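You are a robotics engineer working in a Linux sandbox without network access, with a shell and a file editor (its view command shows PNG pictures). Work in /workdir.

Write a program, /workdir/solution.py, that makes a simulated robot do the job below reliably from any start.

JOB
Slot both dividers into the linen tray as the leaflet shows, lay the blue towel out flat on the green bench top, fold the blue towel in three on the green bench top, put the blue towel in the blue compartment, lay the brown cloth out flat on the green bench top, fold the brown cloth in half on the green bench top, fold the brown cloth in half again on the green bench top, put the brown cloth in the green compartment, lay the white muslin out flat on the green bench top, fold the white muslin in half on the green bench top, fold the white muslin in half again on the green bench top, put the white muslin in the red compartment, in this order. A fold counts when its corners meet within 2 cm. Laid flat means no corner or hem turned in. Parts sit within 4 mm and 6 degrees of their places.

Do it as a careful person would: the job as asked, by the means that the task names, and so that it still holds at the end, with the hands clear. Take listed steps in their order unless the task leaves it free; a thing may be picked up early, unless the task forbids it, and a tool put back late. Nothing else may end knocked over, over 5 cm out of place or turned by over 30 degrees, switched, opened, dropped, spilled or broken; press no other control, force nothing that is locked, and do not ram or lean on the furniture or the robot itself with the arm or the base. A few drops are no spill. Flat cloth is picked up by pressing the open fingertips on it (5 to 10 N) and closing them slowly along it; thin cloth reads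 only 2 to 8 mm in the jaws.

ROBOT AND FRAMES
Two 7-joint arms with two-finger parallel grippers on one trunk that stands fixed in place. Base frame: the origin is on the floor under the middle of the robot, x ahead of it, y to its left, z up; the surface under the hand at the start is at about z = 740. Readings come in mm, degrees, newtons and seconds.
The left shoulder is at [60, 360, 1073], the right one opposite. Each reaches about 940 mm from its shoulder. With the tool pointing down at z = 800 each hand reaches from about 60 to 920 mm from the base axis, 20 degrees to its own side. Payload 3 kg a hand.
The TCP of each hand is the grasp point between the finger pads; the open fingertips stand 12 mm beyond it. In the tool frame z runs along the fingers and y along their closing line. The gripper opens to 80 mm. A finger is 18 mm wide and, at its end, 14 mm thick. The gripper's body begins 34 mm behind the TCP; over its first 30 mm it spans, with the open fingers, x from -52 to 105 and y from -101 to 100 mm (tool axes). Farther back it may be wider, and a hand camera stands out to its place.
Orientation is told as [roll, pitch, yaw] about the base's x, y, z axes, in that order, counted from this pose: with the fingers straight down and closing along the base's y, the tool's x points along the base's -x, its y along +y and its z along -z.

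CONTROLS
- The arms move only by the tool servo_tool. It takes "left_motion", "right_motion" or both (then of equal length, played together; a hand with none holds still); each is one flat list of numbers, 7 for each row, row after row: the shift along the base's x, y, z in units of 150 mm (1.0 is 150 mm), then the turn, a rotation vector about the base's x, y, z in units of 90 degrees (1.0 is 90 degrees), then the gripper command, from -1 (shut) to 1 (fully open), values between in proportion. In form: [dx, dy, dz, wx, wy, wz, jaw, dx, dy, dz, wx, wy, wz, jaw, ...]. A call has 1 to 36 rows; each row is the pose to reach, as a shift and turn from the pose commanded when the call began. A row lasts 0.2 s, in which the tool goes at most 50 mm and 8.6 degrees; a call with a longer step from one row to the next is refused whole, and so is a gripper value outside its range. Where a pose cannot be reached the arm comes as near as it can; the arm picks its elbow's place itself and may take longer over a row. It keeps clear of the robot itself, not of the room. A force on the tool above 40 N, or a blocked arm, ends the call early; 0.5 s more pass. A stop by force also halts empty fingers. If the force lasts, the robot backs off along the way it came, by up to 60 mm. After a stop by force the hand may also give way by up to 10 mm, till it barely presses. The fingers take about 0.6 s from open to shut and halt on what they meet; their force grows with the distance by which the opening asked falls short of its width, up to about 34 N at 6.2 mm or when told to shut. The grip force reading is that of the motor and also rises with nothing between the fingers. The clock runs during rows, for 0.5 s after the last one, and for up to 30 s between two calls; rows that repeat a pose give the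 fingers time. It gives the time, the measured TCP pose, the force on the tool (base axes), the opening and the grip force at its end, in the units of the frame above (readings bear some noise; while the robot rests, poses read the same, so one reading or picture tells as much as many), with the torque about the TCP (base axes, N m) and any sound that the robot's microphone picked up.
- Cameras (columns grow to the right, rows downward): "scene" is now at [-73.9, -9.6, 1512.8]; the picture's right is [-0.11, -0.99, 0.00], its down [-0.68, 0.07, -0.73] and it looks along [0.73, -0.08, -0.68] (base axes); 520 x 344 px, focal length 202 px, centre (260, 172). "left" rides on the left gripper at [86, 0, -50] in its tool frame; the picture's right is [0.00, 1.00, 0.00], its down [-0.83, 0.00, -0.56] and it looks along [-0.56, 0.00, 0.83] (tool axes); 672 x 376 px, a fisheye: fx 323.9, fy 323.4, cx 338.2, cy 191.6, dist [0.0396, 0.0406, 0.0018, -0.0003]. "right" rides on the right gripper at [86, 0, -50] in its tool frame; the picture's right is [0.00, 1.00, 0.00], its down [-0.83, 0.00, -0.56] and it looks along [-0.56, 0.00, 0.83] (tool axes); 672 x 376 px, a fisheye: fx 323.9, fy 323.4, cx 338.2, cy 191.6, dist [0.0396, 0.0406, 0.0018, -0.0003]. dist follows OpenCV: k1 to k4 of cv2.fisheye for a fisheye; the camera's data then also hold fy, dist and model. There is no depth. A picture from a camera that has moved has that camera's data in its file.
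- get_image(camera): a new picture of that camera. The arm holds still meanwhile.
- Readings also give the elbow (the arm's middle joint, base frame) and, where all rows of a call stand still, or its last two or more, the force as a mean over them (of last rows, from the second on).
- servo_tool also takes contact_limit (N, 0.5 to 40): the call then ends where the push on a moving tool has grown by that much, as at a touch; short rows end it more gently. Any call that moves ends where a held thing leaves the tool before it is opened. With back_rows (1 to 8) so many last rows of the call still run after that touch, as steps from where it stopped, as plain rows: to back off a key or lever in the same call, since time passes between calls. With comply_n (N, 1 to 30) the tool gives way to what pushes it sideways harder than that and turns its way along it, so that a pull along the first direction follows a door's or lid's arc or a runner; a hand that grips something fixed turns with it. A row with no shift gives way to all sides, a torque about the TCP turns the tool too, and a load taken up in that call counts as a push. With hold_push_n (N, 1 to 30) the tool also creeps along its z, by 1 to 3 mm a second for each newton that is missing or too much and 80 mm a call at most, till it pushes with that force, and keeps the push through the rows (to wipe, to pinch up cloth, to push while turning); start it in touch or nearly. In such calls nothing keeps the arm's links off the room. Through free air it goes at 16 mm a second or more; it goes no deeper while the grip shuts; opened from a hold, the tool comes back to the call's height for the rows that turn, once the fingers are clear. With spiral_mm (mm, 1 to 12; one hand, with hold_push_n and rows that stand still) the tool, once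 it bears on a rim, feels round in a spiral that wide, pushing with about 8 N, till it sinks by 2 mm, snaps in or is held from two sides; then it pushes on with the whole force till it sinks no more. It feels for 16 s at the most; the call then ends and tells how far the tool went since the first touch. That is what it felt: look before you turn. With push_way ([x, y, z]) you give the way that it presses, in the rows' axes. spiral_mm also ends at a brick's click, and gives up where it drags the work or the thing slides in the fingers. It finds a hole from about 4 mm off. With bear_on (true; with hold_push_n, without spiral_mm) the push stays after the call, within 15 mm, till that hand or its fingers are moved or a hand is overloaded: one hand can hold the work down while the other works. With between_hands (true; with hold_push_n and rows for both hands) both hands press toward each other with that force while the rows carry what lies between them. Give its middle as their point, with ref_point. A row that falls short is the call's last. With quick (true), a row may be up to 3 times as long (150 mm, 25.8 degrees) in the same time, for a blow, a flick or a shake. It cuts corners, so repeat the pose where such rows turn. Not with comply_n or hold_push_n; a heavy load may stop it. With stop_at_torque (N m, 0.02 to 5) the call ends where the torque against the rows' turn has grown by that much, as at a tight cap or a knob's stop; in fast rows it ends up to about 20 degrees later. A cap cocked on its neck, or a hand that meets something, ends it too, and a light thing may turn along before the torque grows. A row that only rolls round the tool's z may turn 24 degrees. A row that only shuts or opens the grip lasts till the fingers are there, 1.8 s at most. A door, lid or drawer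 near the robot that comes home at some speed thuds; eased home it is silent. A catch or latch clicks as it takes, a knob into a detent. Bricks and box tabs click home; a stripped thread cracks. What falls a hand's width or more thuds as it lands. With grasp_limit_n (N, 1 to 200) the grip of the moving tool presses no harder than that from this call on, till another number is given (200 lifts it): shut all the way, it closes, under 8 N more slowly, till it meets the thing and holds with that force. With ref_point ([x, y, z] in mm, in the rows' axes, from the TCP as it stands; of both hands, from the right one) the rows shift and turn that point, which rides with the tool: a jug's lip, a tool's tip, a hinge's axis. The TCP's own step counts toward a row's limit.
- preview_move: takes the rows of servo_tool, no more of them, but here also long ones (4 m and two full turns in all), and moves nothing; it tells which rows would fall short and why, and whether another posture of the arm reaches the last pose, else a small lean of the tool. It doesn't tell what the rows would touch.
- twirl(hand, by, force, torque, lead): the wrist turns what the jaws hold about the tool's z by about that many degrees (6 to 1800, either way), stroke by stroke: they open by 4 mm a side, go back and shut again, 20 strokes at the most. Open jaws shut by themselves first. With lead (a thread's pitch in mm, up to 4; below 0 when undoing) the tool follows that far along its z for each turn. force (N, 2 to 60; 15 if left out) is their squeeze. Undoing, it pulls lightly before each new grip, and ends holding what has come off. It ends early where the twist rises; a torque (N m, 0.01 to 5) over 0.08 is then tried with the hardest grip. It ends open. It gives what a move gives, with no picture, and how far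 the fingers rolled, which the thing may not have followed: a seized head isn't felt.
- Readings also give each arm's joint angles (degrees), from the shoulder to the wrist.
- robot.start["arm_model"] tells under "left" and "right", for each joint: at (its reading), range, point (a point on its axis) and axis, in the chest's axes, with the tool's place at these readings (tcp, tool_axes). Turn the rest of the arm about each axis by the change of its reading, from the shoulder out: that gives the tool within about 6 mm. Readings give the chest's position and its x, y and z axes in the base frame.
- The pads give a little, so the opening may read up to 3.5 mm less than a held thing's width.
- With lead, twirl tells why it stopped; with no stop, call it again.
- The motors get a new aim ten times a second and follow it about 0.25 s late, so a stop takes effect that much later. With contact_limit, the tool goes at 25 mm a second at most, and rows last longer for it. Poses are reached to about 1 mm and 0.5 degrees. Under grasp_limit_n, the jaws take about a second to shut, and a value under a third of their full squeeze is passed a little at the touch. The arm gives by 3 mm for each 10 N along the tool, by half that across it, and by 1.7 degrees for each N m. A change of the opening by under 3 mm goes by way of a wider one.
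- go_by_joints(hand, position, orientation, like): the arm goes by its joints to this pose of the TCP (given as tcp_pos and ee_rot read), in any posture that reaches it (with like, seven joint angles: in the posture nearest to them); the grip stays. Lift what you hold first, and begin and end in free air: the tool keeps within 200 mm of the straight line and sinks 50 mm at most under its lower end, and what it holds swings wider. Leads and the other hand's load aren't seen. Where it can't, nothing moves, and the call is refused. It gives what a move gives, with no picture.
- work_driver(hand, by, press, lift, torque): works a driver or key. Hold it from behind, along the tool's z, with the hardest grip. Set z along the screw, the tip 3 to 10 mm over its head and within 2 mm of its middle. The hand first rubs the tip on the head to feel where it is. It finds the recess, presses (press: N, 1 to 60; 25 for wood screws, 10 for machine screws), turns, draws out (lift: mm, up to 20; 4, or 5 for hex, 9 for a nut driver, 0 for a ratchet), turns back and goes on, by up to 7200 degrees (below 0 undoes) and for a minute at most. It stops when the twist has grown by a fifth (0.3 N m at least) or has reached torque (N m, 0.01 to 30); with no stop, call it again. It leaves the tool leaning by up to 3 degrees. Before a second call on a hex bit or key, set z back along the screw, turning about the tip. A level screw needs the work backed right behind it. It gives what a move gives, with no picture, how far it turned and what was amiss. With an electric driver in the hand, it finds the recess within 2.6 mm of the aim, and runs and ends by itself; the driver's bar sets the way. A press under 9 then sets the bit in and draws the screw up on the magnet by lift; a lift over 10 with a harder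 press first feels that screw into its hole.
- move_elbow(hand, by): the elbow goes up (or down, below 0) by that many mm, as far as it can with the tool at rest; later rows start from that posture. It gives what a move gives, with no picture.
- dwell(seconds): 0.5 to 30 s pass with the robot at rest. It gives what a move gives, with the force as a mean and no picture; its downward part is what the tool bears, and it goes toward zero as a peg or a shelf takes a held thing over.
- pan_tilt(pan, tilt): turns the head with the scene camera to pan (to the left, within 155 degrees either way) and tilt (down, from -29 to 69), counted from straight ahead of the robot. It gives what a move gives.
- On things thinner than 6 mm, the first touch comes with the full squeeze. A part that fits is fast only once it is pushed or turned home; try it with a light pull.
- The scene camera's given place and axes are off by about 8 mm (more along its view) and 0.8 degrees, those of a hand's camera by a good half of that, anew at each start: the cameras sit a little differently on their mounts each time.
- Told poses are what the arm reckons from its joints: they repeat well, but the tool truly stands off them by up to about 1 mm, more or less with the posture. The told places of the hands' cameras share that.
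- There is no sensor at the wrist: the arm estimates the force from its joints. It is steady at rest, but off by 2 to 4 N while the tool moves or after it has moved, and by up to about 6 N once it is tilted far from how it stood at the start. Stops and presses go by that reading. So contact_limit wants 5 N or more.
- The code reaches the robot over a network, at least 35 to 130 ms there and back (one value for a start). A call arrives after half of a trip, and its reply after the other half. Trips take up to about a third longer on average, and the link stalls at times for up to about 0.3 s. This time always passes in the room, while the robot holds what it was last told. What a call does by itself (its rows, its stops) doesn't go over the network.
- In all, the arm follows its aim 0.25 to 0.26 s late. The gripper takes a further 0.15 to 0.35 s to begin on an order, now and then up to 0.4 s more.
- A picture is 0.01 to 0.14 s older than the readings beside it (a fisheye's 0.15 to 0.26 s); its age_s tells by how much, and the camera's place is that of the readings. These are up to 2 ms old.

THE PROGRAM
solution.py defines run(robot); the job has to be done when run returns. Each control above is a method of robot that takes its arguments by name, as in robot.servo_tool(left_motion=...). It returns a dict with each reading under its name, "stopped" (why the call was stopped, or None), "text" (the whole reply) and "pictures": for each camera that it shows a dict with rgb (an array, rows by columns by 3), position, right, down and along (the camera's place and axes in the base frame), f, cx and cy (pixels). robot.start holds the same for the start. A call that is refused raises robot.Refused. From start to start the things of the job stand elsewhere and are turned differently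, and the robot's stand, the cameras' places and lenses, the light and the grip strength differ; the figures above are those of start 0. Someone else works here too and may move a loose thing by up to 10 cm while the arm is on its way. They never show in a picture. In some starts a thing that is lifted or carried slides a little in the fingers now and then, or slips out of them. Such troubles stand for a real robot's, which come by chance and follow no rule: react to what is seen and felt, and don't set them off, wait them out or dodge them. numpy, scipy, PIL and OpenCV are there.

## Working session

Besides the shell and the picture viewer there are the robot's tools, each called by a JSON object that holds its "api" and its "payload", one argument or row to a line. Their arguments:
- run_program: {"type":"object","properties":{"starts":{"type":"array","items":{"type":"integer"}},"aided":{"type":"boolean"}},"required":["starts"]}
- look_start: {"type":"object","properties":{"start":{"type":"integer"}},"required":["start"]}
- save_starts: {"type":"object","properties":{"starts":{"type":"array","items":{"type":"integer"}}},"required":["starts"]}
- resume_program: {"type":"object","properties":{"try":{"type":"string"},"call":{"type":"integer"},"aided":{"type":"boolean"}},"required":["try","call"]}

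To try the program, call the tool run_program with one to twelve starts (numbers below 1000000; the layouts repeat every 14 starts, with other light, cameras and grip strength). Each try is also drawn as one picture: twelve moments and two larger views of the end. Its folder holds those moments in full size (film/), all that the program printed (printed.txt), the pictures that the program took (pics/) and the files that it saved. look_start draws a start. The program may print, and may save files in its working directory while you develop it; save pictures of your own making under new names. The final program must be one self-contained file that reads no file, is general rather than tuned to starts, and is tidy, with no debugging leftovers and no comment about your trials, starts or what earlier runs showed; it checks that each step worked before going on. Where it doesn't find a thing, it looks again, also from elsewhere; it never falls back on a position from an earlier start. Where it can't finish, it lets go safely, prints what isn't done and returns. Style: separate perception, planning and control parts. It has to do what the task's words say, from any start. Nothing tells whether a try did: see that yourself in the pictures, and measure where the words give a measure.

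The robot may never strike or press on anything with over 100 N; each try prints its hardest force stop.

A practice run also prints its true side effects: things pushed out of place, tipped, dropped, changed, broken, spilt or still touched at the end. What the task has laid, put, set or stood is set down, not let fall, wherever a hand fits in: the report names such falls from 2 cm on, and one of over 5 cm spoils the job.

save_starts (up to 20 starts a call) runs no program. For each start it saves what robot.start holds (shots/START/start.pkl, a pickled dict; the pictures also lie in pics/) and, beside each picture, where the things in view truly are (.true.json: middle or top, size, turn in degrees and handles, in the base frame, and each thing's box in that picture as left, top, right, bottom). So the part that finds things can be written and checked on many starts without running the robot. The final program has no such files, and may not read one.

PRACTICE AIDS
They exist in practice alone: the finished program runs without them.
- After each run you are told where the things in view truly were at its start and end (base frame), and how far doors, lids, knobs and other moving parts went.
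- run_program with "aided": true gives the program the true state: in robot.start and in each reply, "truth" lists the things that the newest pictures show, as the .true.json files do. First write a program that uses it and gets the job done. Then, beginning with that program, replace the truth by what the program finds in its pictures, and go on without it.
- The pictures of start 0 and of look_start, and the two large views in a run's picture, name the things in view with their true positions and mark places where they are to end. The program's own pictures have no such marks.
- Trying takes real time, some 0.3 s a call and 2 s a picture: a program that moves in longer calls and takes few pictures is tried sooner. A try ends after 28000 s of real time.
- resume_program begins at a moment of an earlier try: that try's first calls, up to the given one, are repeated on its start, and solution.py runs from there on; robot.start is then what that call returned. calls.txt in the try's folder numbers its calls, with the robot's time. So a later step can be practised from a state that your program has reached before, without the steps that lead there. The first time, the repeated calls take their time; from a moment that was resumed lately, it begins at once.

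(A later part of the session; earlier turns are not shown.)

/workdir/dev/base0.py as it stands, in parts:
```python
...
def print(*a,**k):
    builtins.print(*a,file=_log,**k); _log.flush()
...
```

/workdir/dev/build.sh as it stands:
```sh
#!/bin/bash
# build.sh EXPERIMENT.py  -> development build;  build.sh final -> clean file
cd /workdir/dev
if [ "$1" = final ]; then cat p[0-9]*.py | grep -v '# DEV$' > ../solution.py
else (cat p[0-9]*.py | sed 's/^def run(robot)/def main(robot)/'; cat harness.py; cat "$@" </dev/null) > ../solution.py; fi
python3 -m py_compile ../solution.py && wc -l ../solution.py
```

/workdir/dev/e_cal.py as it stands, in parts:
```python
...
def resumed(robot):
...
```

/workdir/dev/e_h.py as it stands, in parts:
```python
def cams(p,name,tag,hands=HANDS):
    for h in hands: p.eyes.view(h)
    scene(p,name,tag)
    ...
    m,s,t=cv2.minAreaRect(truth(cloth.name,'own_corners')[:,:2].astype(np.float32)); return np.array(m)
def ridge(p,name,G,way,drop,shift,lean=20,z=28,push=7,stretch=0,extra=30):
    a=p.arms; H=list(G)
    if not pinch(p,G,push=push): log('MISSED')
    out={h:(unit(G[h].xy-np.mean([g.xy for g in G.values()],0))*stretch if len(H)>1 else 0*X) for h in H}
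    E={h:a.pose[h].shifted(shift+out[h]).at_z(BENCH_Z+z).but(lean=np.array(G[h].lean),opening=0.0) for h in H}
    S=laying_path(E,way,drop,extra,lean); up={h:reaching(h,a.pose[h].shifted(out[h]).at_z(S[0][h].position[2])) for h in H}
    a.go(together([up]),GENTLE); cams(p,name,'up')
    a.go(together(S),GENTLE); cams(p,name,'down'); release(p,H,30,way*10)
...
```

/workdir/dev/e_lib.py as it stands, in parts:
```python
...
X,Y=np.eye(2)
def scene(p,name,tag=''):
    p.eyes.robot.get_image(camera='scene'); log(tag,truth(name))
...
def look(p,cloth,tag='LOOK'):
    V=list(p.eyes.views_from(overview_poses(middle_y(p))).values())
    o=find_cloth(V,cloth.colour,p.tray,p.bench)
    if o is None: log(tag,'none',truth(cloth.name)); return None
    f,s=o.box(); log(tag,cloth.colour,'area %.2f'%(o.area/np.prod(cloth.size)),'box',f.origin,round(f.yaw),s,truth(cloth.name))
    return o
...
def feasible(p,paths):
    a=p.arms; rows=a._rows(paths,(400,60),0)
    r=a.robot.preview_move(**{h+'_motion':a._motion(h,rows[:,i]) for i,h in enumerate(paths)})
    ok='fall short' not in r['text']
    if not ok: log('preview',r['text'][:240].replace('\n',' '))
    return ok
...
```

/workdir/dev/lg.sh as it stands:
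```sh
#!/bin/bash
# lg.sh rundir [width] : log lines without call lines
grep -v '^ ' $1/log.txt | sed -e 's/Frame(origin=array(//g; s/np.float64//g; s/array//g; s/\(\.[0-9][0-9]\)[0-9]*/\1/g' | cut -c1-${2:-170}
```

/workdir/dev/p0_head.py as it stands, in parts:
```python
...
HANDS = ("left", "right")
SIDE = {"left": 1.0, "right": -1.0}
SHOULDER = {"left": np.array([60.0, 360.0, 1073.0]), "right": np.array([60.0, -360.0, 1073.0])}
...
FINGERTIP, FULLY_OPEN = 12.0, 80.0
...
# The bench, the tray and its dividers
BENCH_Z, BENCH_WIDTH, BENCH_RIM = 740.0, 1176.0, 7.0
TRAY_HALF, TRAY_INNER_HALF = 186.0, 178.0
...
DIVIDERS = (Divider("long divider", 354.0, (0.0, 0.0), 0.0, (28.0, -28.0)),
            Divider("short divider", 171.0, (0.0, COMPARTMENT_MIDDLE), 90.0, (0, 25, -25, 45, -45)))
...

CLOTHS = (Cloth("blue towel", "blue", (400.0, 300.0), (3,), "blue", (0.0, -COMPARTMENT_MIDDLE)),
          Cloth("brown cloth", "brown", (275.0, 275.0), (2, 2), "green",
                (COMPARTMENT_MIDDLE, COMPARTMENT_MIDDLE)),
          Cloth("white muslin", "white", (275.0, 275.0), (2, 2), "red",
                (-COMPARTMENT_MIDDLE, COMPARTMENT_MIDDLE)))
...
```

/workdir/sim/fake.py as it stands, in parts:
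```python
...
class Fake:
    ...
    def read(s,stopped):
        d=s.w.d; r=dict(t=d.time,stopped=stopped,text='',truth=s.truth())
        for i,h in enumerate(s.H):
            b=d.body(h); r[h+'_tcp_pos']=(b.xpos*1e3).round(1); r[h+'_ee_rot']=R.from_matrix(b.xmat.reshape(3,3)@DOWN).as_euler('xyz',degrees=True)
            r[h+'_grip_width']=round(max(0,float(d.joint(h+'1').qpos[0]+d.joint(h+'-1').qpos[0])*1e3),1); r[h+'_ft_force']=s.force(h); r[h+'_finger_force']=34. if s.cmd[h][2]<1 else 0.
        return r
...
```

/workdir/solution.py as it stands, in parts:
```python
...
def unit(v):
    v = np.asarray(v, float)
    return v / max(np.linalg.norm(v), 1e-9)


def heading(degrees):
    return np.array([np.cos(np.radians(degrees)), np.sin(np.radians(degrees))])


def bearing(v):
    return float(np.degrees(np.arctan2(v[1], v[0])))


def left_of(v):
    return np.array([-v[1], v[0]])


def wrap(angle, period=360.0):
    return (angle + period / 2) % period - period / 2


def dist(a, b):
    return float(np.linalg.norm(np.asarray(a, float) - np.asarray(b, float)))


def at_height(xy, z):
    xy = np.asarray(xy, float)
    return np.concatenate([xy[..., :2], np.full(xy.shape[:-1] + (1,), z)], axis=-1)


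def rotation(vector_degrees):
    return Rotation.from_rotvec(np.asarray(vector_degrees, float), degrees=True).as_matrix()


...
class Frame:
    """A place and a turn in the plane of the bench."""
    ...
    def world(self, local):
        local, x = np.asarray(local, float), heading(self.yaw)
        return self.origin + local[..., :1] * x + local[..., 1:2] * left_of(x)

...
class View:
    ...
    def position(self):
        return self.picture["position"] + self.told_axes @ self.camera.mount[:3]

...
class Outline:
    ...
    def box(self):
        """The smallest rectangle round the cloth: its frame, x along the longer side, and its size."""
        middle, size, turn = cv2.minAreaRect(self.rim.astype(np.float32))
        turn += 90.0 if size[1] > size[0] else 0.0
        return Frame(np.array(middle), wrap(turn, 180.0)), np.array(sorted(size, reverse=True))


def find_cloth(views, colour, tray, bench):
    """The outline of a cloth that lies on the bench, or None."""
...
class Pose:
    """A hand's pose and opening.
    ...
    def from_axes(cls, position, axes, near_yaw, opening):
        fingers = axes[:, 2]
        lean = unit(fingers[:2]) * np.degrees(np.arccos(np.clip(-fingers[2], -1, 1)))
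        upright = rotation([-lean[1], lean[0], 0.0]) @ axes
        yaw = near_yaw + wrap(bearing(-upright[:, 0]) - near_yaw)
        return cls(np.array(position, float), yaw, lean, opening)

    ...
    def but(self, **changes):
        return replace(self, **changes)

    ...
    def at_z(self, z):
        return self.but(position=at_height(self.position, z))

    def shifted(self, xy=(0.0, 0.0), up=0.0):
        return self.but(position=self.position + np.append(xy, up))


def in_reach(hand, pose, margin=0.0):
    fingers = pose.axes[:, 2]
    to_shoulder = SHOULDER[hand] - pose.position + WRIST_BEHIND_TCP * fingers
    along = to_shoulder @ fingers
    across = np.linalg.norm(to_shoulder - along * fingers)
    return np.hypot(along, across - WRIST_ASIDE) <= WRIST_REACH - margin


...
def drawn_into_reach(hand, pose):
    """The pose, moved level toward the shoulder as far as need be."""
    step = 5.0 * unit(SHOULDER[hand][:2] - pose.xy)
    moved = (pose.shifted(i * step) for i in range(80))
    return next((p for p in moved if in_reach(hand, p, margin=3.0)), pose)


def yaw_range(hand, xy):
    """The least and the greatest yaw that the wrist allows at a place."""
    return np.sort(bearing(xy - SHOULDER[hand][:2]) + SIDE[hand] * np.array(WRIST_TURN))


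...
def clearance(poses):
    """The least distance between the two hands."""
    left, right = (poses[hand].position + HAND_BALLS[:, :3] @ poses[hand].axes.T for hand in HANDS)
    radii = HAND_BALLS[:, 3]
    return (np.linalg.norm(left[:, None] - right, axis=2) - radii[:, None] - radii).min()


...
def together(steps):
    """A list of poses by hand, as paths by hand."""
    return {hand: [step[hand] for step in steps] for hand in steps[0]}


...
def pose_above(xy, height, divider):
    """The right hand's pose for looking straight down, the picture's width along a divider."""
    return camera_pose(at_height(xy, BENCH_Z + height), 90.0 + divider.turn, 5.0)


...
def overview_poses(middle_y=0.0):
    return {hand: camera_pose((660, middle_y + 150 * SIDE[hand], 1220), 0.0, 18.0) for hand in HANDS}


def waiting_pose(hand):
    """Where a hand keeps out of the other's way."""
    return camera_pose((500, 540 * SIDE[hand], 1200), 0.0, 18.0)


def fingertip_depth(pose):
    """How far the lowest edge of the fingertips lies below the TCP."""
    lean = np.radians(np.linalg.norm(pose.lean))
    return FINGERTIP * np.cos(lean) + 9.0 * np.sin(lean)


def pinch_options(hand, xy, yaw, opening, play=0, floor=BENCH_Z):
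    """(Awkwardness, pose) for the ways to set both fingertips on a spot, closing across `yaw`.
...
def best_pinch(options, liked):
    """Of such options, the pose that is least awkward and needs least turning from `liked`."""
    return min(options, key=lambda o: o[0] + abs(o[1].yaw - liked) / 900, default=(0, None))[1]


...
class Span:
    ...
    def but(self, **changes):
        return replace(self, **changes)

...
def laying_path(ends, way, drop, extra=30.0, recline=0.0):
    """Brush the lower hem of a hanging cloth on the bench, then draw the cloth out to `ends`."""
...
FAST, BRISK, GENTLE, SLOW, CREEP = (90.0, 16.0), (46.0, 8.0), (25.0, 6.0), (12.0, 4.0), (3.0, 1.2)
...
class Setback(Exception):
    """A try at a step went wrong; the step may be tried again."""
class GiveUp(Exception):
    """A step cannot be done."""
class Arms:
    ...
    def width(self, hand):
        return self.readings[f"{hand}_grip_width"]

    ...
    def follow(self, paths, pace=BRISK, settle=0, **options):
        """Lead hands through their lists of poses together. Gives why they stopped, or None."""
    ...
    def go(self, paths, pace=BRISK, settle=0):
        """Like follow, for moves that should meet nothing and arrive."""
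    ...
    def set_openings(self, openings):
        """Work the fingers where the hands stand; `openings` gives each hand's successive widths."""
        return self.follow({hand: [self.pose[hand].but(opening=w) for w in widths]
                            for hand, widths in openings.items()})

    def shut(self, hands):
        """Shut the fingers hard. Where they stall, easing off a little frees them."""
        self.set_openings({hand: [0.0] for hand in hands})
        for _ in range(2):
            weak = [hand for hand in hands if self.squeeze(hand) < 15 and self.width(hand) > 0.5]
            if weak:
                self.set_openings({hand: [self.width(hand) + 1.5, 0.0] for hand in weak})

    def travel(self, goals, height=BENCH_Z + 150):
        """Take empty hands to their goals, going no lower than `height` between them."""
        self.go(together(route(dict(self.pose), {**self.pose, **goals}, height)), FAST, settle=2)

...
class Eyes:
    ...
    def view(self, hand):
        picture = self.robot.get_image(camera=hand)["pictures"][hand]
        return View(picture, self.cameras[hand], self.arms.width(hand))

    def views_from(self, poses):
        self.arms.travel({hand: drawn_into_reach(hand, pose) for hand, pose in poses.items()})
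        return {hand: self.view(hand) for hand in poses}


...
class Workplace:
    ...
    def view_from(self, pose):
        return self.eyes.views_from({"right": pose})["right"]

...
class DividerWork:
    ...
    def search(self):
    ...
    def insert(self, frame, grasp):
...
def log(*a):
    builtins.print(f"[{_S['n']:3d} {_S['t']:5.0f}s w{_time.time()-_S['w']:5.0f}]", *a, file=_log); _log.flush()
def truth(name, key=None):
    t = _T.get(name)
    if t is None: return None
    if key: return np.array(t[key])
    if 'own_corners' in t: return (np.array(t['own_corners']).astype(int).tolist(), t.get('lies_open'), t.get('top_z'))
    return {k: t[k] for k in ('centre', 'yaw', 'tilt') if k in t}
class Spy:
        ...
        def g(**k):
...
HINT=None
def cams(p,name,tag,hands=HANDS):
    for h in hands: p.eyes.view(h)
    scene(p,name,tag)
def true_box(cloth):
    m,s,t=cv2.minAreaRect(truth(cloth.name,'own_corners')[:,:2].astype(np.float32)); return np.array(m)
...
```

```bash
cd /workdir/dev; cat > p2d_panel.py <<'E'


def crossing(first, second):
    """Where two lines meet, each given by a point and a direction."""
    (a, u), (b, v) = first, second
    return a + u * ((b - a) @ left_of(v)) / (u @ left_of(v))


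@dataclass(frozen=True, eq=False)
class Panel:
    """The four-sided figure that a cloth's outline comes nearest to.

    The corners run anticlockwise from the front hem's left end. `gaps` tells how far the outline
    stays from each of them, `waviness` how far it strays from the sides between them.
    """
    corners: np.ndarray
    gaps: np.ndarray
    waviness: float

    @classmethod
    def fit(cls, outline):
        frame, size = outline.box()
        corners = frame.world(np.array([(-1, 1), (-1, -1), (1, -1), (1, 1)]) * size / 2)
        for _ in range(2):
            sides = list(zip(corners, np.roll(corners, -1, axis=0)))
            off = np.array([np.abs((outline.rim - a) @ left_of(unit(b - a))) for a, b in sides])
            lines, strays = [], []
            for k, (a, b) in enumerate(sides):
                along = (outline.rim - a) @ unit(b - a)
                points = outline.rim[(off.argmin(axis=0) == k) & (along > 16) & (along < dist(a, b) - 16)]
                points = points if len(points) > 10 else np.array([a, b])
                fitted = cv2.fitLine(points.astype(np.float32), cv2.DIST_L1, 0, 0.01, 0.001).ravel()
                usable = abs(fitted[:2] @ unit(b - a)) > 0.9
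                lines.append((fitted[2:], fitted[:2]) if usable else (a, unit(b - a)))
                strays.append(np.abs((points - lines[-1][0]) @ left_of(lines[-1][1])).max())
            corners = np.array([crossing(lines[k - 1], lines[k]) for k in range(4)], float)
        gaps = np.linalg.norm(outline.rim - corners[:, None], axis=2).min(axis=1)
        return cls(corners, gaps, max(strays)).facing(0.0)

    @property
    def middle(self):
        return self.corners.mean(axis=0)

    @property
    def yaw(self):
        """The bearing from the front hem into the cloth."""
        return bearing(left_of(self.corners[1] - self.corners[0]))

    @property
    def sides(self):
        return np.linalg.norm(np.roll(self.corners, -1, axis=0) - self.corners, axis=1)

    @property
    def size(self):
        """The depth from the front hem, and the width along it."""
        return np.array([self.sides[1::2].mean(), self.sides[::2].mean()])

    @property
    def frame(self):
        return Frame(self.middle, self.yaw)

    def rolled(self, by):
        return replace(self, corners=np.roll(self.corners, by, axis=0), gaps=np.roll(self.gaps, by))

    def facing(self, yaw):
        """The same panel, with that hem as its front which brings its yaw nearest to this one."""
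        return min(map(self.rolled, range(4)), key=lambda panel: abs(wrap(panel.yaw - yaw)))

    def lengthwise(self, yaw):
        """Like facing, but with a short hem as the front."""
        ends = [panel for panel in map(self.rolled, range(4)) if panel.size[0] >= panel.size[1]]
        return min(ends, key=lambda panel: abs(wrap(panel.yaw - yaw)))

    def moved(self, shift, turn):
        corners = Frame(self.middle + shift, self.yaw + turn).world(self.frame.local(self.corners))
        return replace(self, corners=corners)

    def matched_at_back(self, seen):
        """This panel, moved so that its back corners lie on those of one whose front is hidden."""
        hems = [panel.corners[3] - panel.corners[2] for panel in (self, seen)]
        turned = self.moved(np.zeros(2), wrap(bearing(hems[1]) - bearing(hems[0])))
        return turned.moved(seen.corners[2:].mean(axis=0) - turned.corners[2:].mean(axis=0), 0.0)
E
cat > p3c_fold.py <<'E'


def shove_poses(panel, shift, turn):
    """A hand, and the poses between which its open fingertips slide and turn a flat cloth.

    To slide the cloth they bear near its leading edge, to turn it far they bear on its middle.
    """
    way = panel.frame.local(panel.middle + shift)
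    room = np.maximum(panel.size / 2 - (32.0, 56.0), 1.0)
    local = way / max(np.max(np.abs(way) / room), 1e-6) if abs(turn) < 20 else np.zeros(2)
    first, last = panel.frame.world(local), panel.moved(shift, turn).frame.world(local)
    options = []
    for hand in HANDS:
        far = max((first, last), key=lambda xy: dist(xy, SHOULDER[hand][:2]))
        low, high = yaw_range(hand, last)
        for line in (0.0, 90.0) if abs(turn) >= 20 else (0.0,):
            for cost, pose in pinch_options(hand, far, panel.yaw + line, 76.0):
                end = pose.shifted(last - far).but(yaw=pose.yaw + turn)
                if low < end.yaw < high and (cost == 0 or abs(turn) < 20):
                    cost += abs(pose.yaw + turn / 2 + 30 * SIDE[hand]) / 400 - SIDE[hand] * far[1] / 500
                    options.append((cost, hand, pose.shifted(first - far), end))
    return min(options, key=lambda option: option[0])[1:] if options else None


def hem_pose(hand, position, pitch, toe, opening):
    """A pose that points `pitch` ahead of straight down and closes in that same upright plane.

    The camera is on the outer side, and `toe` points the fingers toward the other hand.
    """
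    sideways = Pose(np.zeros(3), -90.0 * SIDE[hand], (0.0, -SIDE[hand] * toe))
    return Pose.from_axes(position, rotation([0.0, -pitch, 0.0]) @ sideways.axes, sideways.yaw, opening)


def edge_x(bench, y):
    """Where the bench's near edge is."""
    return bench.world([-BENCH_RIM, bench.local([bench.origin[0], y])[1]])[0]


def clamp_approach(hand, bench, y, toe):
    """From over the bench's edge to where the fingers lie above and below a hem that juts out."""
    x = edge_x(bench, y) - FINGERTIP - EDGE_CLEARANCE - 0.13 * toe
    marks = ((-40, 150, 70, 2 * toe), (-42, 20, 90, 0), (-36, 0, 90, 0), (-12, 0, 90, 0), (0, 0, 90, 0))
    return [hem_pose(hand, np.array([x + ahead, y + SIDE[hand] * aside, BENCH_Z + 1.5 + up]), pitch, toe, 66.0)
            for ahead, up, pitch, aside in marks]


def turning_path(hand, start, goal, toe):
    """The arc on which a clamped hem is carried over and brought down just short of `goal`."""
    end = goal - [24.0, 0.0]
    path = [hem_pose(hand, at_height(start, BENCH_Z + 25), 90.0, toe, 0.0)]
    for share in np.linspace(0, 1, 13)[2:]:
        xy = start + (end - start) * (1 - np.cos(np.pi * share)) / 2
        z = BENCH_Z + 2 + 26 * share + 0.38 * dist(start, end) * abs(np.sin(np.pi * share)) ** 0.8
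        least = np.interp(share, [0, 0.12, 0.55, 0.85], [90, 84, 15, -10])
        poses = [hem_pose(hand, at_height(xy, z), pitch, toe, 0.0) for pitch in np.arange(least, 92, 2.0)]
        path.append(next((pose for pose in poses if in_reach(hand, pose, 2.0)), poses[0]))
    return path
E
python3 - <<'E'
s=open('p0_head.py').read()
s=s.replace("BENCH_Z, BENCH_WIDTH, BENCH_RIM = 740.0, 1176.0, 7.0","BENCH_Z, BENCH_WIDTH, BENCH_RIM = 740.0, 1176.0, 12.0\nEDGE_CLEARANCE, OVERHANG = 4.0, 15.0")
s=s.replace("(400.0, 300.0)","(415.0, 297.0)").replace("(275.0, 275.0)","(277.0, 277.0)")
open('p0_head.py','w').write(s)
E
grep -n BENCH_RIM p*.py
cat > p4b_handling.py <<'E'


class Handling:
    """The hands' moves on cloth."""

    def __init__(self, arms):
        self.arms = arms

    def press(self, poses, force, clear=4.0):
        """Set the open fingertips on the cloth, with any other hand out of the way."""
        arms = self.arms
        arms.travel({hand: poses[hand].shifted(up=65) if hand in poses else waiting_pose(hand)
                     for hand in HANDS}, BENCH_Z + 130)
        arms.follow({hand: [pose.shifted(up=clear)] for hand, pose in poses.items()}, GENTLE)
        arms.follow({hand: [arms.pose[hand]] for hand in poses}, settle=2, hold_push_n=force,
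                    push_way=[0, 0, -1])

    def shove(self, hand, start, end):
        """Slide a cloth under the fingertips."""
        arms = self.arms
        self.press({hand: start}, 6.0)
        arms.follow({hand: [end.at_z(arms.pose[hand].position[2])]}, (10.0, 4.0), hold_push_n=6.0,
                    push_way=[0, 0, -1])
        arms.go({hand: [arms.pose[hand].shifted(up=60)]})

    def pinch(self, poses, force=7.0, clear=4.0):
        """Pinch the cloth up. Gives the hands that caught none of it."""
        self.press(poses, force, clear)
        self.arms.shut(list(poses))
        log("pinch", {h: (self.arms.width(h), self.arms.pose[h].position, round(g.yaw)) for h, g in poses.items()})  # DEV
        return [hand for hand in poses if self.arms.width(hand) < 0.8]

    def release(self, hands, opening, away=(0.0, 0.0)):
        """Open the fingers, clear of the bench, and raise them."""
        arms = self.arms
        lowest = {hand: BENCH_Z + fingertip_depth(arms.pose[hand]) + 4 for hand in hands}
        arms.follow({hand: [arms.pose[hand].at_z(max(arms.pose[hand].position[2], z)).but(opening=opening)]
                     for hand, z in lowest.items()})
        arms.go({hand: [drawn_into_reach(hand, arms.pose[hand].shifted(away, up=up)) for up in (16, 70)]
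                 for hand in hands}, GENTLE)

    def clamp(self, approaches):
        """Close the fingers on a hem that juts out over the bench's edge. Gives whether all hold it."""
        arms = self.arms
        arms.travel({hand: approaches[hand][0] if hand in approaches else waiting_pose(hand)
                     for hand in HANDS})
        arms.go({hand: path[1:-1] for hand, path in approaches.items()})
        arms.go({hand: path[-1:] for hand, path in approaches.items()}, SLOW, settle=1)
        arms.shut(list(approaches))
        log("clamp", {h: (arms.width(h), arms.pose[h].position) for h in approaches})  # DEV
        if all(0.6 < arms.width(hand) < 16 for hand in approaches):
            return True
        arms.set_openings({hand: [path[-1].opening] for hand, path in approaches.items()})
        arms.go({hand: path[-2::-1] for hand, path in approaches.items()})
        return False
E
cat > p5b_cloth.py <<'E'


class ClothWork:
    """Lays one cloth out flat, folds it and puts it in its compartment."""

    def __init__(self, place, cloth):
        self.place, self.cloth = place, cloth
        self.arms, self.hands = place.arms, Handling(place.arms)
        self.middle_y = float(np.clip(place.tray.origin[1] + TRAY_HALF + 310, -70, 0))

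    def look(self):
        place = self.place
        for aside in (0, 170, -170):
            views = place.eyes.views_from(overview_poses(self.middle_y + aside))
            outline = find_cloth(list(views.values()), self.cloth.colour, place.tray, place.bench)
            if outline:
                q = Panel.fit(outline); log("LOOK", self.cloth.colour, "area %.2f" % (outline.area / np.prod(self.cloth.size)), q.middle, "yaw %.1f" % q.yaw, q.sides, "gaps", q.gaps, "wavy %.0f" % q.waviness, truth(self.cloth.name))  # DEV
                return outline
        raise GiveUp("it is not to be seen on the bench")

    def shove(self, panel, shift, turn):
        """Slide and turn the flat cloth, and give it as it then lies."""
        plan = shove_poses(panel, shift, 1.05 * turn)
        if plan is None:
            turn, shift = 0.0, np.array([-50.0, 0.0])
            plan = shove_poses(panel, shift, turn)
        if plan is None:
            raise Setback("it lies out of reach")
        log("shove", shift, round(turn), plan[0])  # DEV
        self.hands.shove(*plan)
        return Panel.fit(self.look()).facing(panel.yaw + turn)

    def square_up(self, panel):
        """Bring the cloth to the middle of the work place, its front hem toward the robot."""
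        for _ in range(5):
            turn = wrap(self.place.bench.yaw - panel.yaw)
            front = edge_x(self.place.bench, self.middle_y) + 40
            shift = np.array([max(front + panel.size[0] / 2, 700.0), self.middle_y]) - panel.middle
            clear = panel.corners[:, 0].min() > front - 22
            if abs(turn) < 12 and abs(shift[1]) < 30 and clear:
                return panel
            panel = self.shove(panel, shift, turn)
        raise Setback("it does not come square")

    def overhang(self, panel, by):
        """Slide the cloth till its front hem juts out over the bench's edge."""
        bench, whole = self.place.bench, self.square_up(panel)
        for moves in range(4):
            turn = wrap(bench.yaw - whole.yaw)
            hem = whole.moved(np.zeros(2), turn).corners[:2].mean(axis=0)
            short = hem[0] - edge_x(bench, hem[1]) + by
            log("overhang short %.1f turn %.1f" % (short, turn), whole.corners[:2].ravel())  # DEV
            if abs(short) + abs(np.radians(turn)) * whole.size[1] / 2 < 4.5 + moves:
                return whole
            whole = whole.matched_at_back(self.shove(whole, np.array([-short, 0.0]), turn))
        raise Setback("its hem does not come to the bench's edge")

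    def clamp(self, panel, places, toe):
        """Take the front hem between the fingers at these shares of its length; gives the panel."""
        for by in (OVERHANG, OVERHANG + 7):
            panel = self.overhang(panel, by)
            left, right = panel.corners[:2]
            if self.hands.clamp({hand: clamp_approach(hand, self.place.bench, (left + share * (right - left))[1], toe)
                                 for hand, share in places.items()}):
                return panel
        raise Setback("the fingers missed its hem")

    def fold(self, panel, share):
        """Carry the front hem over to this share of the cloth's depth, and give the folded cloth."""
        narrow = panel.size[1] < 200
        inset, toe = (11.0, TOE) if narrow else (22.0, 0.0)
        places = {"left": inset / panel.size[1], "right": 1 - inset / panel.size[1]}
        panel = self.clamp(panel, places, toe)
        paths = {}
        for hand, (front, back) in zip(HANDS, panel.corners[[[0, 3], [1, 2]]]):
            start = self.arms.pose[hand].xy
            goal = front + share * (back - front) + [0.0, start[1] - front[1]]
            paths[hand] = turning_path(hand, start, goal, toe)
        feasible(self.place, {h: q[::2] for h, q in paths.items()})  # DEV
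        self.arms.go(paths, (25.0, 8.0))
        self.hands.release(HANDS, 26.0, (8.0, 0.0))
        return Panel.fit(self.look()).facing(panel.yaw)
E
python3 - <<'E'
s=open('e_h.py').read()
pre=s[:s.index("def ridge(")]
open('e_i.py','w').write(pre+'''
TOE=8.0
def toe_test(w,panel):
    p=w.place; y=panel.middle[1]
    for toe in (0,5,10,15):
        P={}
        for h in HANDS:
            A=clamp_approach(h,p.bench,y+SIDE[h]*58,toe); P[h]=A[:2]+A[-1:]+turning_path(h,A[-1].xy,A[-1].xy+[272,0],toe)[::3]
        log('toe',toe,round(clearance({h:P[h][2] for h in HANDS})),feasible(p,P))
def stow_top(w,panel,target,floor,op=68):
    p=w.place; a=p.arms; name=w.cloth.name; h='right'; u=heading(panel.yaw); L=panel.size[0]
    G=best_pinch(pinch_options(h,panel.middle-u*(L/2-29),panel.yaw+90,op),90); w.hands.pinch({h:G},9,10); q=a.pose[h].but(opening=0.0)
    a.go({h:[q.shifted(u*25,up=60),q.shifted(u*60,up=L+5)]},GENTLE); cams(p,name,'lifted',[h])
    E={h:q.but(position=at_height(target-u*(L/2-29),floor+20))}
    a.go(together(laying_path(E,-u,L-40,extra=20)),GENTLE); cams(p,name,'down',[h]); w.hands.release([h],50,-u*4)
    return Panel.fit(w.look())
def stow_over(w,panel):
    p=w.place; a=p.arms; cloth=w.cloth; name=cloth.name; h='right'; panel=w.clamp(panel,{h:0.5},0.); length=panel.size[0]
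    t=p.tray.world(cloth.place); u=heading(p.tray.yaw); x,y=a.pose[h].xy
    Q=lambda xy,z,k:hem_pose(h,at_height(xy,z),k,0,0.)
    a.go({h:[Q([x,y],765,90),Q([x+25,y],740+length*0.7,70),Q([x+length*0.5,y],800+length,45)]},(25,8)); cams(p,name,'lifted',[h])
    end=t-u*(length/2-18); D=length-20
    P=[Q(end+u*D*f,z,k) for f,z,k in ((0.95,800+length,40),(0.95,746+length-8,40),(0.75,746+length-32,35),(0.4,746+length*0.5,22),(0,774,8))]
    feasible(p,{h:P}); a.go({h:P[:1]},(40,8)); a.go({h:P[1:]},GENTLE); cams(p,name,'in',[h])
    w.hands.release([h],24.,-u*6)
    p.view_from(pose_above(p.tray.world((0,cloth.place[1]*0.6)),300,DIVIDERS[0])); log('STOWED',truth(cloth.name),p.tray.world(cloth.place))
def main(robot):
    p,run=resumed(robot); w=ClothWork(p,CLOTHS[1]); w.middle_y=-20
    q=Panel.fit(w.look()); toe_test(w,q)
    q=w.fold(q,1.0); q=w.fold(q.lengthwise(0),1.0)
    q=stow_top(w,q,np.array([690,-30]),BENCH_Z)
    stow_over(w,q)
''')
E
./build.sh e_lib.py e_cal.py e_i.py; python3 - <<'E'
import sys; sys.path.insert(0,'/workdir')
import os; os.chdir('/tmp')
from solution import *
q=Panel(np.array([[600,130],[600,-140],[870,-140],[870,130.]]),np.zeros(4),0.)
print(q.yaw,q.size,q.facing(90).corners, q.lengthwise(0).yaw)
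for sh,t in (([-80,0],2),([0,60],0),([-20,0],-95),([-20,0],185)):
    h,a,b=shove_poses(q,np.array(sh,float),t); print(h,a.vector,b.vector)
B=Frame(np.array([540,393.]),0.)
A=clamp_approach('left',B,100,8); print(np.array([a.vector for a in A+turning_path('left',A[-1].xy,A[-1].xy+[272,0],8)]))
E
```

```text
p0_head.py:28:BENCH_Z, BENCH_WIDTH, BENCH_RIM = 740.0, 1176.0, 12.0
p3c_fold.py:36:    return bench.world([-BENCH_RIM, bench.local([bench.origin[0], y])[1]])[0]
1705 ../solution.py
0.0 [270. 270.] [[ 600. -140.]
 [ 870. -140.]
 [ 870.  130.]
 [ 600.  130.]] 0.0
right [632.  -5. 752.   0.   0.   0.  76.] [552.1  -8.6 752.    2.    0.    0.   76. ]
left [735.  74. 752.   0.   0.   0.  76.] [735. 134. 752.   0.   0.   0.  76.]
right [735.  -5. 752.  90.   0.   0.  76.] [715.  -5. 752.  -5.   0.   0.  76.]
right [735.  -5. 752.   0.   0.   0.  76.] [715.  -5. 752. 185.   0.   0.  76.]Traceback (most recent call last):
  File "<stdin>", line 9, in <module>
  File "/workdir/solution.py", line 1074, in clamp_approach
    x = edge_x(bench, y) - FINGERTIP - EDGE_CLEARANCE - 0.13 * toe
        ~~~~~~^^^^^^^^^^
  File "/workdir/solution.py", line 1649, in edge_x
    def edge_x(p,y): return p.bench.world([-BENCH_RIM,p.bench.local([540,y])[1]])[0]
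                            ^^^^^^^
AttributeError: 'Frame' object has no attribute 'bench'
```

```bash
cd /workdir/dev; python3 - <<'E'
s=open('e_lib.py').read()
import re
def fn(name):
    m=re.search(r'^def '+name+r'\(.*?(?=^def |\Z)',s,re.S|re.M); return m.group(0)
open('e_dev.py','w').write(s[:s.index('def scene')]+fn('scene')+fn('feasible')+fn('label')+'''def cams(p,name,tag,hands=HANDS):
    for h in hands: p.eyes.view(h)
    scene(p,name,tag)
''')
t=open('e_i.py').read(); open('e_i.py','w').write(t[t.index('TOE=8'):])
E
./build.sh e_dev.py e_cal.py e_i.py; python3 - <<'E'
import sys; sys.path.insert(0,'/workdir')
import os; os.chdir('/tmp')
from solution import *
B=Frame(np.array([540,393.]),0.)
A=clamp_approach('left',B,100,8); print(np.array([a.vector for a in A+turning_path('left',A[-1].xy,A[-1].xy+[272,0],8)]))
E
```

```text
1605 ../solution.py
[[471.  116.  891.5 -95.6  69.4 -10.4  66. ]
 [469.  100.  761.5 -98.   89.1 -12.5  66. ]
 [475.  100.  741.5 -98.   89.1 -12.5  66. ]
 [499.  100.  741.5 -98.   89.1 -12.5  66. ]
 [511.  100.  741.5 -98.   89.1 -12.5  66. ]
 [511.  100.  765.  -98.   89.1 -12.5   0. ]
 [527.6 100.  800.5 -96.3  75.9 -11.    0. ]
 [547.3 100.  819.9 -94.9  62.6  -9.9   0. ]
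 [573.  100.  834.7 -93.7  49.4  -9.1   0. ]
 [602.9 100.  844.5 -92.6  36.1  -8.6   0. ]
 [635.  100.  849.2 -91.6  22.9  -8.2   0. ]
 [667.1 100.  848.8 -90.9  12.1  -8.1   0. ]
 [697.  100.  843.3 -90.4   5.2  -8.    0. ]
 [722.6 100.  832.9 -89.9  -1.7  -8.    0. ]
 [742.3 100.  817.8 -89.4  -8.6  -8.    0. ]
 [754.7 100.  797.8 -89.3  -9.9  -8.    0. ]
 [759.  100.  768.  -89.3  -9.9  -8.    0. ]]
```

{"api": "resume_program", "payload": {
  "try": "015_start6",
  "call": 67,
  "aided": true
}}

```text
start 6: the program ran to its end; ended at 269 s after 116 calls; force stops 0; side effects: none; picture: runs/022_start6/film.png
truly, at the start (base frame, mm): long divider middle [764.0, -382.0, 761.0], turned -92.0 degrees; short divider middle [856.0, -245.0, 761.0], turned 2.0 degrees; blue towel middle [674.0, -221.0, 760.0], its own corners [[748.0, -128.0, 741.0], [649.0, -179.0, 741.0], [621.0, -246.0, 788.0], [773.0, -281.0, 741.0]], 25% lying open; green bench top top [913.0, -245.0, 740.0], turned -90.0 degrees; blue compartment top [756.0, -716.0, 746.0], turned -90.0 degrees; brown cloth middle [731.0, 2.0, 755.0], its own corners [[795.0, 43.0, 741.0], [662.0, 82.0, 762.0], [634.0, 1.0, 741.0], [830.0, -86.0, 741.0]], 36% lying open; green compartment top [847.0, -533.0, 746.0], turned -90.0 degrees; white muslin middle [729.0, 286.0, 755.0], its own corners [[780.0, 300.0, 741.0], [715.0, 338.0, 741.0], [590.0, 276.0, 741.0], [794.0, 214.0, 741.0]], 31% lying open; red compartment top [664.0, -533.0, 746.0], turned -90.0 degrees
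truly, at the end (base frame, mm): long divider middle [764.0, -382.0, 761.0], turned -92.0 degrees; short divider middle [880.0, -244.0, 745.0], turned -179.0 degrees; blue towel middle [782.0, -725.0, 775.0], its own corners [[815.0, -765.0, 747.0], [737.0, -737.0, 747.0], [640.0, -728.0, 762.0], [834.0, -786.0, 754.0]], 15% lying open; green bench top top [913.0, -245.0, 740.0], turned -90.0 degrees; blue compartment top [756.0, -716.0, 746.0], turned -90.0 degrees; brown cloth middle [839.0, -538.0, 751.0], its own corners [[890.0, -476.0, 763.0], [882.0, -535.0, 748.0], [911.0, -515.0, 755.0], [886.0, -488.0, 747.0]], 24% lying open; green compartment top [847.0, -533.0, 746.0], turned -90.0 degrees; white muslin middle [729.0, 286.0, 755.0], its own corners [[780.0, 300.0, 741.0], [715.0, 338.0, 741.0], [590.0, 276.0, 741.0], [794.0, 214.0, 741.0]], 31% lying open; red compartment top [664.0, -533.0, 746.0], turned -90.0 degrees; linen tray middle [756.0, -625.0, 760.0], turned -90.0 degrees; tray leaflet middle [1101.0, -362.0, 873.0], turned -102.0 degrees; gift box left front ear middle [623.0, -409.0, 581.0], turned to -0.0 degrees (shut 90.0, open 0.0); side plate middle [440.0, 845.0, 830.0], turned 0.0 degrees; gift box left side middle [623.0, -307.0, 581.0], turned to 0.0 degrees (shut 90.0, open 0.0)
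truly, parts that move: gift box left lid wing turns from 90 (shut) to 0 (open) degrees: 0 at the start, 0 to 0 on the way, 0 at the end; gift box left back ear turns from 90 (shut) to 0 (open) degrees: 0 at the start, 0 to 0 on the way, 0 at the end; gift box left side turns from 90 (shut) to 0 (open) degrees: 0 at the start, 0 to 0 on the way, 0 at the end; gift box left front ear turns from 90 (shut) to 0 (open) degrees: -0 at the start, -0 to -0 on the way, -0 at the end
```

```bash
cd /workdir; dev/lg.sh runs/022_start6 300; ls runs/022_start6/pics | grep png | tr '\n' ' '
```

```text
[  0     0s w    1] RESUMED 015_start6 106.2
[  3   108s w    7] LOOK brown area 1.05 [ 737.9 -152.2] yaw -0.8 [355.7 318.1 363.6 256.8] gaps [ 7.1 89.8  7.4  2.8] wavy 91 ([[864, 29, 741], [598, 21, 741], [592, -238, 741], [855, -238, 741]], 0.95, 751.0)
[  4   108s w    8] preview right hand would fall short: row 9 (row 9: the arm would meet the other arm; short by 14.0 mm and 3.0 degrees; another posture of the arm reaches the last pose)
[  4   108s w    8] toe 0 -8 False
[  5   108s w    9] preview right hand would fall short: row 8, 9 (row 8: joint 6 at its end (1 is at the shoulder); short by 17.0 mm and 7.0 degrees; another posture of the arm reaches the last pose)
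[  5   108s w    9] toe 5 24 False
[  6   108s w   10] preview right hand would fall short: row 3, 7, 8, 9 (row 3: joint 5 at its end (1 is at the shoulder); short by 19.0 mm and 7.0 degrees; another posture of the arm reaches the last pose)
[  6   108s w   10] toe 10 36 False
[  7   108s w   11] preview right hand would fall short: row 3, 4, 5, 6, 7 (row 3: joint 5 at its end (1 is at the shoulder); short by 35.0 mm and 14.0 degrees; another posture of the arm reaches the last pose)
[  7   108s w   11] toe 15 48 False
[  7   108s w   11] shove [-25.4 132.2] 1 left
[ 15   120s w   41] LOOK brown area 0.94 [705.2  23. ] yaw -0.8 [275.7 264.7 267.1 267.6] gaps [7.  8.8 6.5 4.3] wavy 6 ([[838, 159, 741], [571, 149, 741], [571, -111, 741], [830, -108, 741]], 0.95, 752.0)
[ 15   120s w   41] shove [ -3.5 -43. ] 1 right
[ 23   130s w   68] LOOK brown area 0.94 [701.4 -18.4] yaw -2.0 [277.1 267.9 271.2 261.5] gaps [6.7 8.2 8.3 3.8] wavy 6 ([[833, 119, 741], [569, 108, 741], [565, -152, 741], [830, -149, 741]], 0.96, 752.0)
[ 23   130s w   68] overhang short 55.4 turn 1.9 [ 573.8  118.7  564.3 -158.2]
[ 23   130s w   68] shove [-55.4   0. ] 2 right
[ 31   141s w   94] LOOK brown area 0.85 [664.2 -17.3] yaw 0.0 [273.5 245.8 265.1 238.5] gaps [2.8 4.8 6.5 3.3] wavy 5 ([[778, 122, 741], [511, 106, 735], [518, -156, 738], [783, -143, 741]], 0.96, 749.0)
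[ 31   141s w   94] overhang short 6.9 turn -0.3 [ 520.3  115.   521.1 -162.1]
[ 31   141s w   94] shove [-6.9  0. ] 0 right
[ 39   151s w  116] LOOK brown area 0.82 [660.2 -15.5] yaw 0.0 [273.  237.8 264.5 230.7] gaps [2.7 4.8 5.3 3.4] wavy 4 ([[771, 123, 741], [517, 108, 718], [515, -155, 729], [776, -142, 741]], 0.93, 749.0)
[ 39   151s w  116] overhang short -1.0 turn -0.2 [ 512.5  117.2  513.1 -159.9]
[ 43   159s w  130] clamp {'left': (1.5, ([512.7, 100.7, 741.2])), 'right': (1.5, ([ 512. , -142.7,  740.6]))}
[ 50   169s w  173] LOOK brown area 0.46 [714.7 -10.4] yaw 3.3 [276.4 124.3 272.1 133.3] gaps [4.5 4.3 6.7 6.9] wavy 4 ([[774, 125, 741], [735, 118, 764], [746, -144, 753], [779, -141, 741]], 0.47, 764.0)
[ 50   169s w  173] shove [-8.8 -9.6] 87 right
[ 58   184s w  224] LOOK brown area 0.45 [709.3 -19.5] yaw 0.0 [132.1 280.3 117.  271.8] gaps [5.2 5.6 1.4 4.7] wavy 4 ([[572, 41, 741], [579, 2, 764], [841, 10, 751], [838, 44, 741]], 0.47, 764.0)
[ 58   184s w  224] overhang short 57.6 turn -0.1 [571.3  42.6 571.3 -89.4]
[ 58   184s w  224] shove [-57.6   0. ] 0 right
[ 66   194s w  256] LOOK brown area 0.41 [668.  -22.4] yaw 0.0 [133.9 252.9 115.1 246.1] gaps [2.6 4.2 0.5 3.5] wavy 2 ([[518, 40, 731], [521, -4, 760], [786, 4, 750], [784, 39, 741]], 0.48, 760.0)
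[ 66   194s w  256] overhang short 3.0 turn 0.7 [517.6  42.  515.9 -90.1]
[ 70   203s w  272] clamp {'left': (1.5, ([512.4,  31. , 742. ])), 'right': (2.1, ([511.4, -78.4, 741.5]))}
[ 77   214s w  327] LOOK brown area 0.23 [720.5 -22.2] yaw 2.9 [133.  138.8 118.8 138.5] gaps [4.8 3.6 1.1 5.8] wavy 2 ([[778, 39, 746], [751, -42, 742], [783, 4, 751], [782, 39, 741]], 0.24, 764.0)
[ 81   223s w  362] pinch {'right': (4.2, ([681.5, -23.6, 754.8]), 93)}
[ 84   225s w  378] lifted ([[777, 40, 823], [744, -24, 819], [764, 16, 793], [733, 40, 783]], 0.1, 919.0)
[ 87   228s w  394] down ([[714, 25, 761], [712, -33, 742], [741, -1, 747], [745, 33, 741]], 0.21, 784.0)
[ 92   234s w  409] LOOK brown area 0.22 [684.3 -27.8] yaw 3.5 [137.6 125.8 121.  128.7] gaps [5.8 6.9 2.4 1.7] wavy 10 ([[718, 28, 761], [713, -33, 742], [741, -1, 747], [745, 34, 741]], 0.23, 771.0)
[ 92   234s w  409] overhang short 107.2 turn -3.6 [616.6  39.8 625.1 -97.5]
[ 92   234s w  409] shove [-107.2    0. ] -4 right
[100   245s w  441] LOOK brown area 0.16 [591.  -27.2] yaw 0.0 [132.3  95.7 116.4  95.6] gaps [2.8 4.1 2.8 0.7] wavy 2 ([[614, 30, 760], [604, -34, 742], [634, -2, 747], [639, 33, 741]], 0.24, 769.0)
[100   245s w  441] overhang short -2.0 turn -1.1 [510.5  45.1 512.9 -92.4]
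[104   253s w  455] clamp {'right': (3.6, ([512.7, -22.9, 741.3]))}
[107   256s w  480] lifted ([[614, 37, 835], [594, -23, 830], [611, -1, 800], [580, 29, 791]], 0.09, 938.0)
[112   264s w  536] in ([[888, -477, 764], [882, -535, 748], [911, -515, 755], [886, -488, 747]], 0.21, 788.0)
[116   269s w  550] STOWED ([[890, -476, 763], [882, -535, 748], [911, -515, 755], [886, -488, 747]], 0.24, 775.0) [ 847.6 -532.8]
[116   269s w  550] END
086_right.png 088_left.png 089_right.png 102_left.png 103_right.png 111_left.png 112_right.png 120_left.png 121_right.png 129_left.png 130_right.png 142_left.png 143_right.png 152_left.png 153_right.png 161_left.png 162_right.png 173_left.png 174_right.png 181_right.png 182_scene.png 184_right.png 185_scene.png 189_left.png 190_right.png 198_left.png 199_right.png 206_right.png 207_scene.png 211_right.png 212_scene.png 216_right.png 
```

```bash
cd /workdir; cat dev/seq.py | head -40; python3 - <<'E'
import cv2,numpy as np
fs=['112_right','130_right','143_right','174_right','181_right','184_right','190_right','206_right','216_right']
I=[cv2.imread(f'runs/022_start6/pics/{f}.png') for f in fs]
def crop(i,f): return i if f in('181_right','184_right','206_right','216_right') else cv2.resize(i[70:294,60:460],(672,376),interpolation=cv2.INTER_CUBIC)
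I=[crop(i,f) for i,f in zip(I,fs)]
cv2.imwrite('v/m.png',np.vstack([np.hstack(I[k:k+3]) for k in (0,3,6)]))
E
```

```text
# seq.py out colour|auto half scale run... : one row per run, the overview pictures
__name__='x'
exec(open('/workdir/dev/t_seg.py').read())
out,half,sc=sys.argv[1],float(sys.argv[2]),float(sys.argv[3]); rows=[]
import re
for spec in sys.argv[4:]:
    run,_,sl=spec.partition(':'); run='runs/'+run
    tray,bench,cams,es=load_run(run); r=[]
    L={int(m.group(1)):m.group(2) for m in re.finditer(r'^\[ *(\d+) [^\]]*\] (?:LOOK|FOLD\d) (\w+)',open(run+'/log.txt').read(),re.M)}
    P=[(a,b) for a,b in overview_pairs(es) if b['call'] in L]
    if sl: P=eval('P['+sl.replace('~',':')+']')
    for a,b in P:
        c=[c for c in CLOTHS if c.colour==L[b['call']]][0]; V=[view_of(e,cams) for e in (a,b)]; o=find_cloth(V,c.colour,tray,bench)
        im=draw(o,V[0] if o.middle[1]>0 else V[1],b['truth'].get(c.name),half,sc,tips=[t for t in o.tips() if t.angle<140]); cv2.putText(im,f"{run[-8:]} {b['call']}",(2,10),0,0.35,(0,0,0),1); r.append(im)
    rows.append(np.hstack(r))
W=max(r.shape[1] for r in rows); save(out,np.vstack([np.pad(r,((0,2),(0,W-r.shape[1]),(0,0))) for r in rows]))
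```

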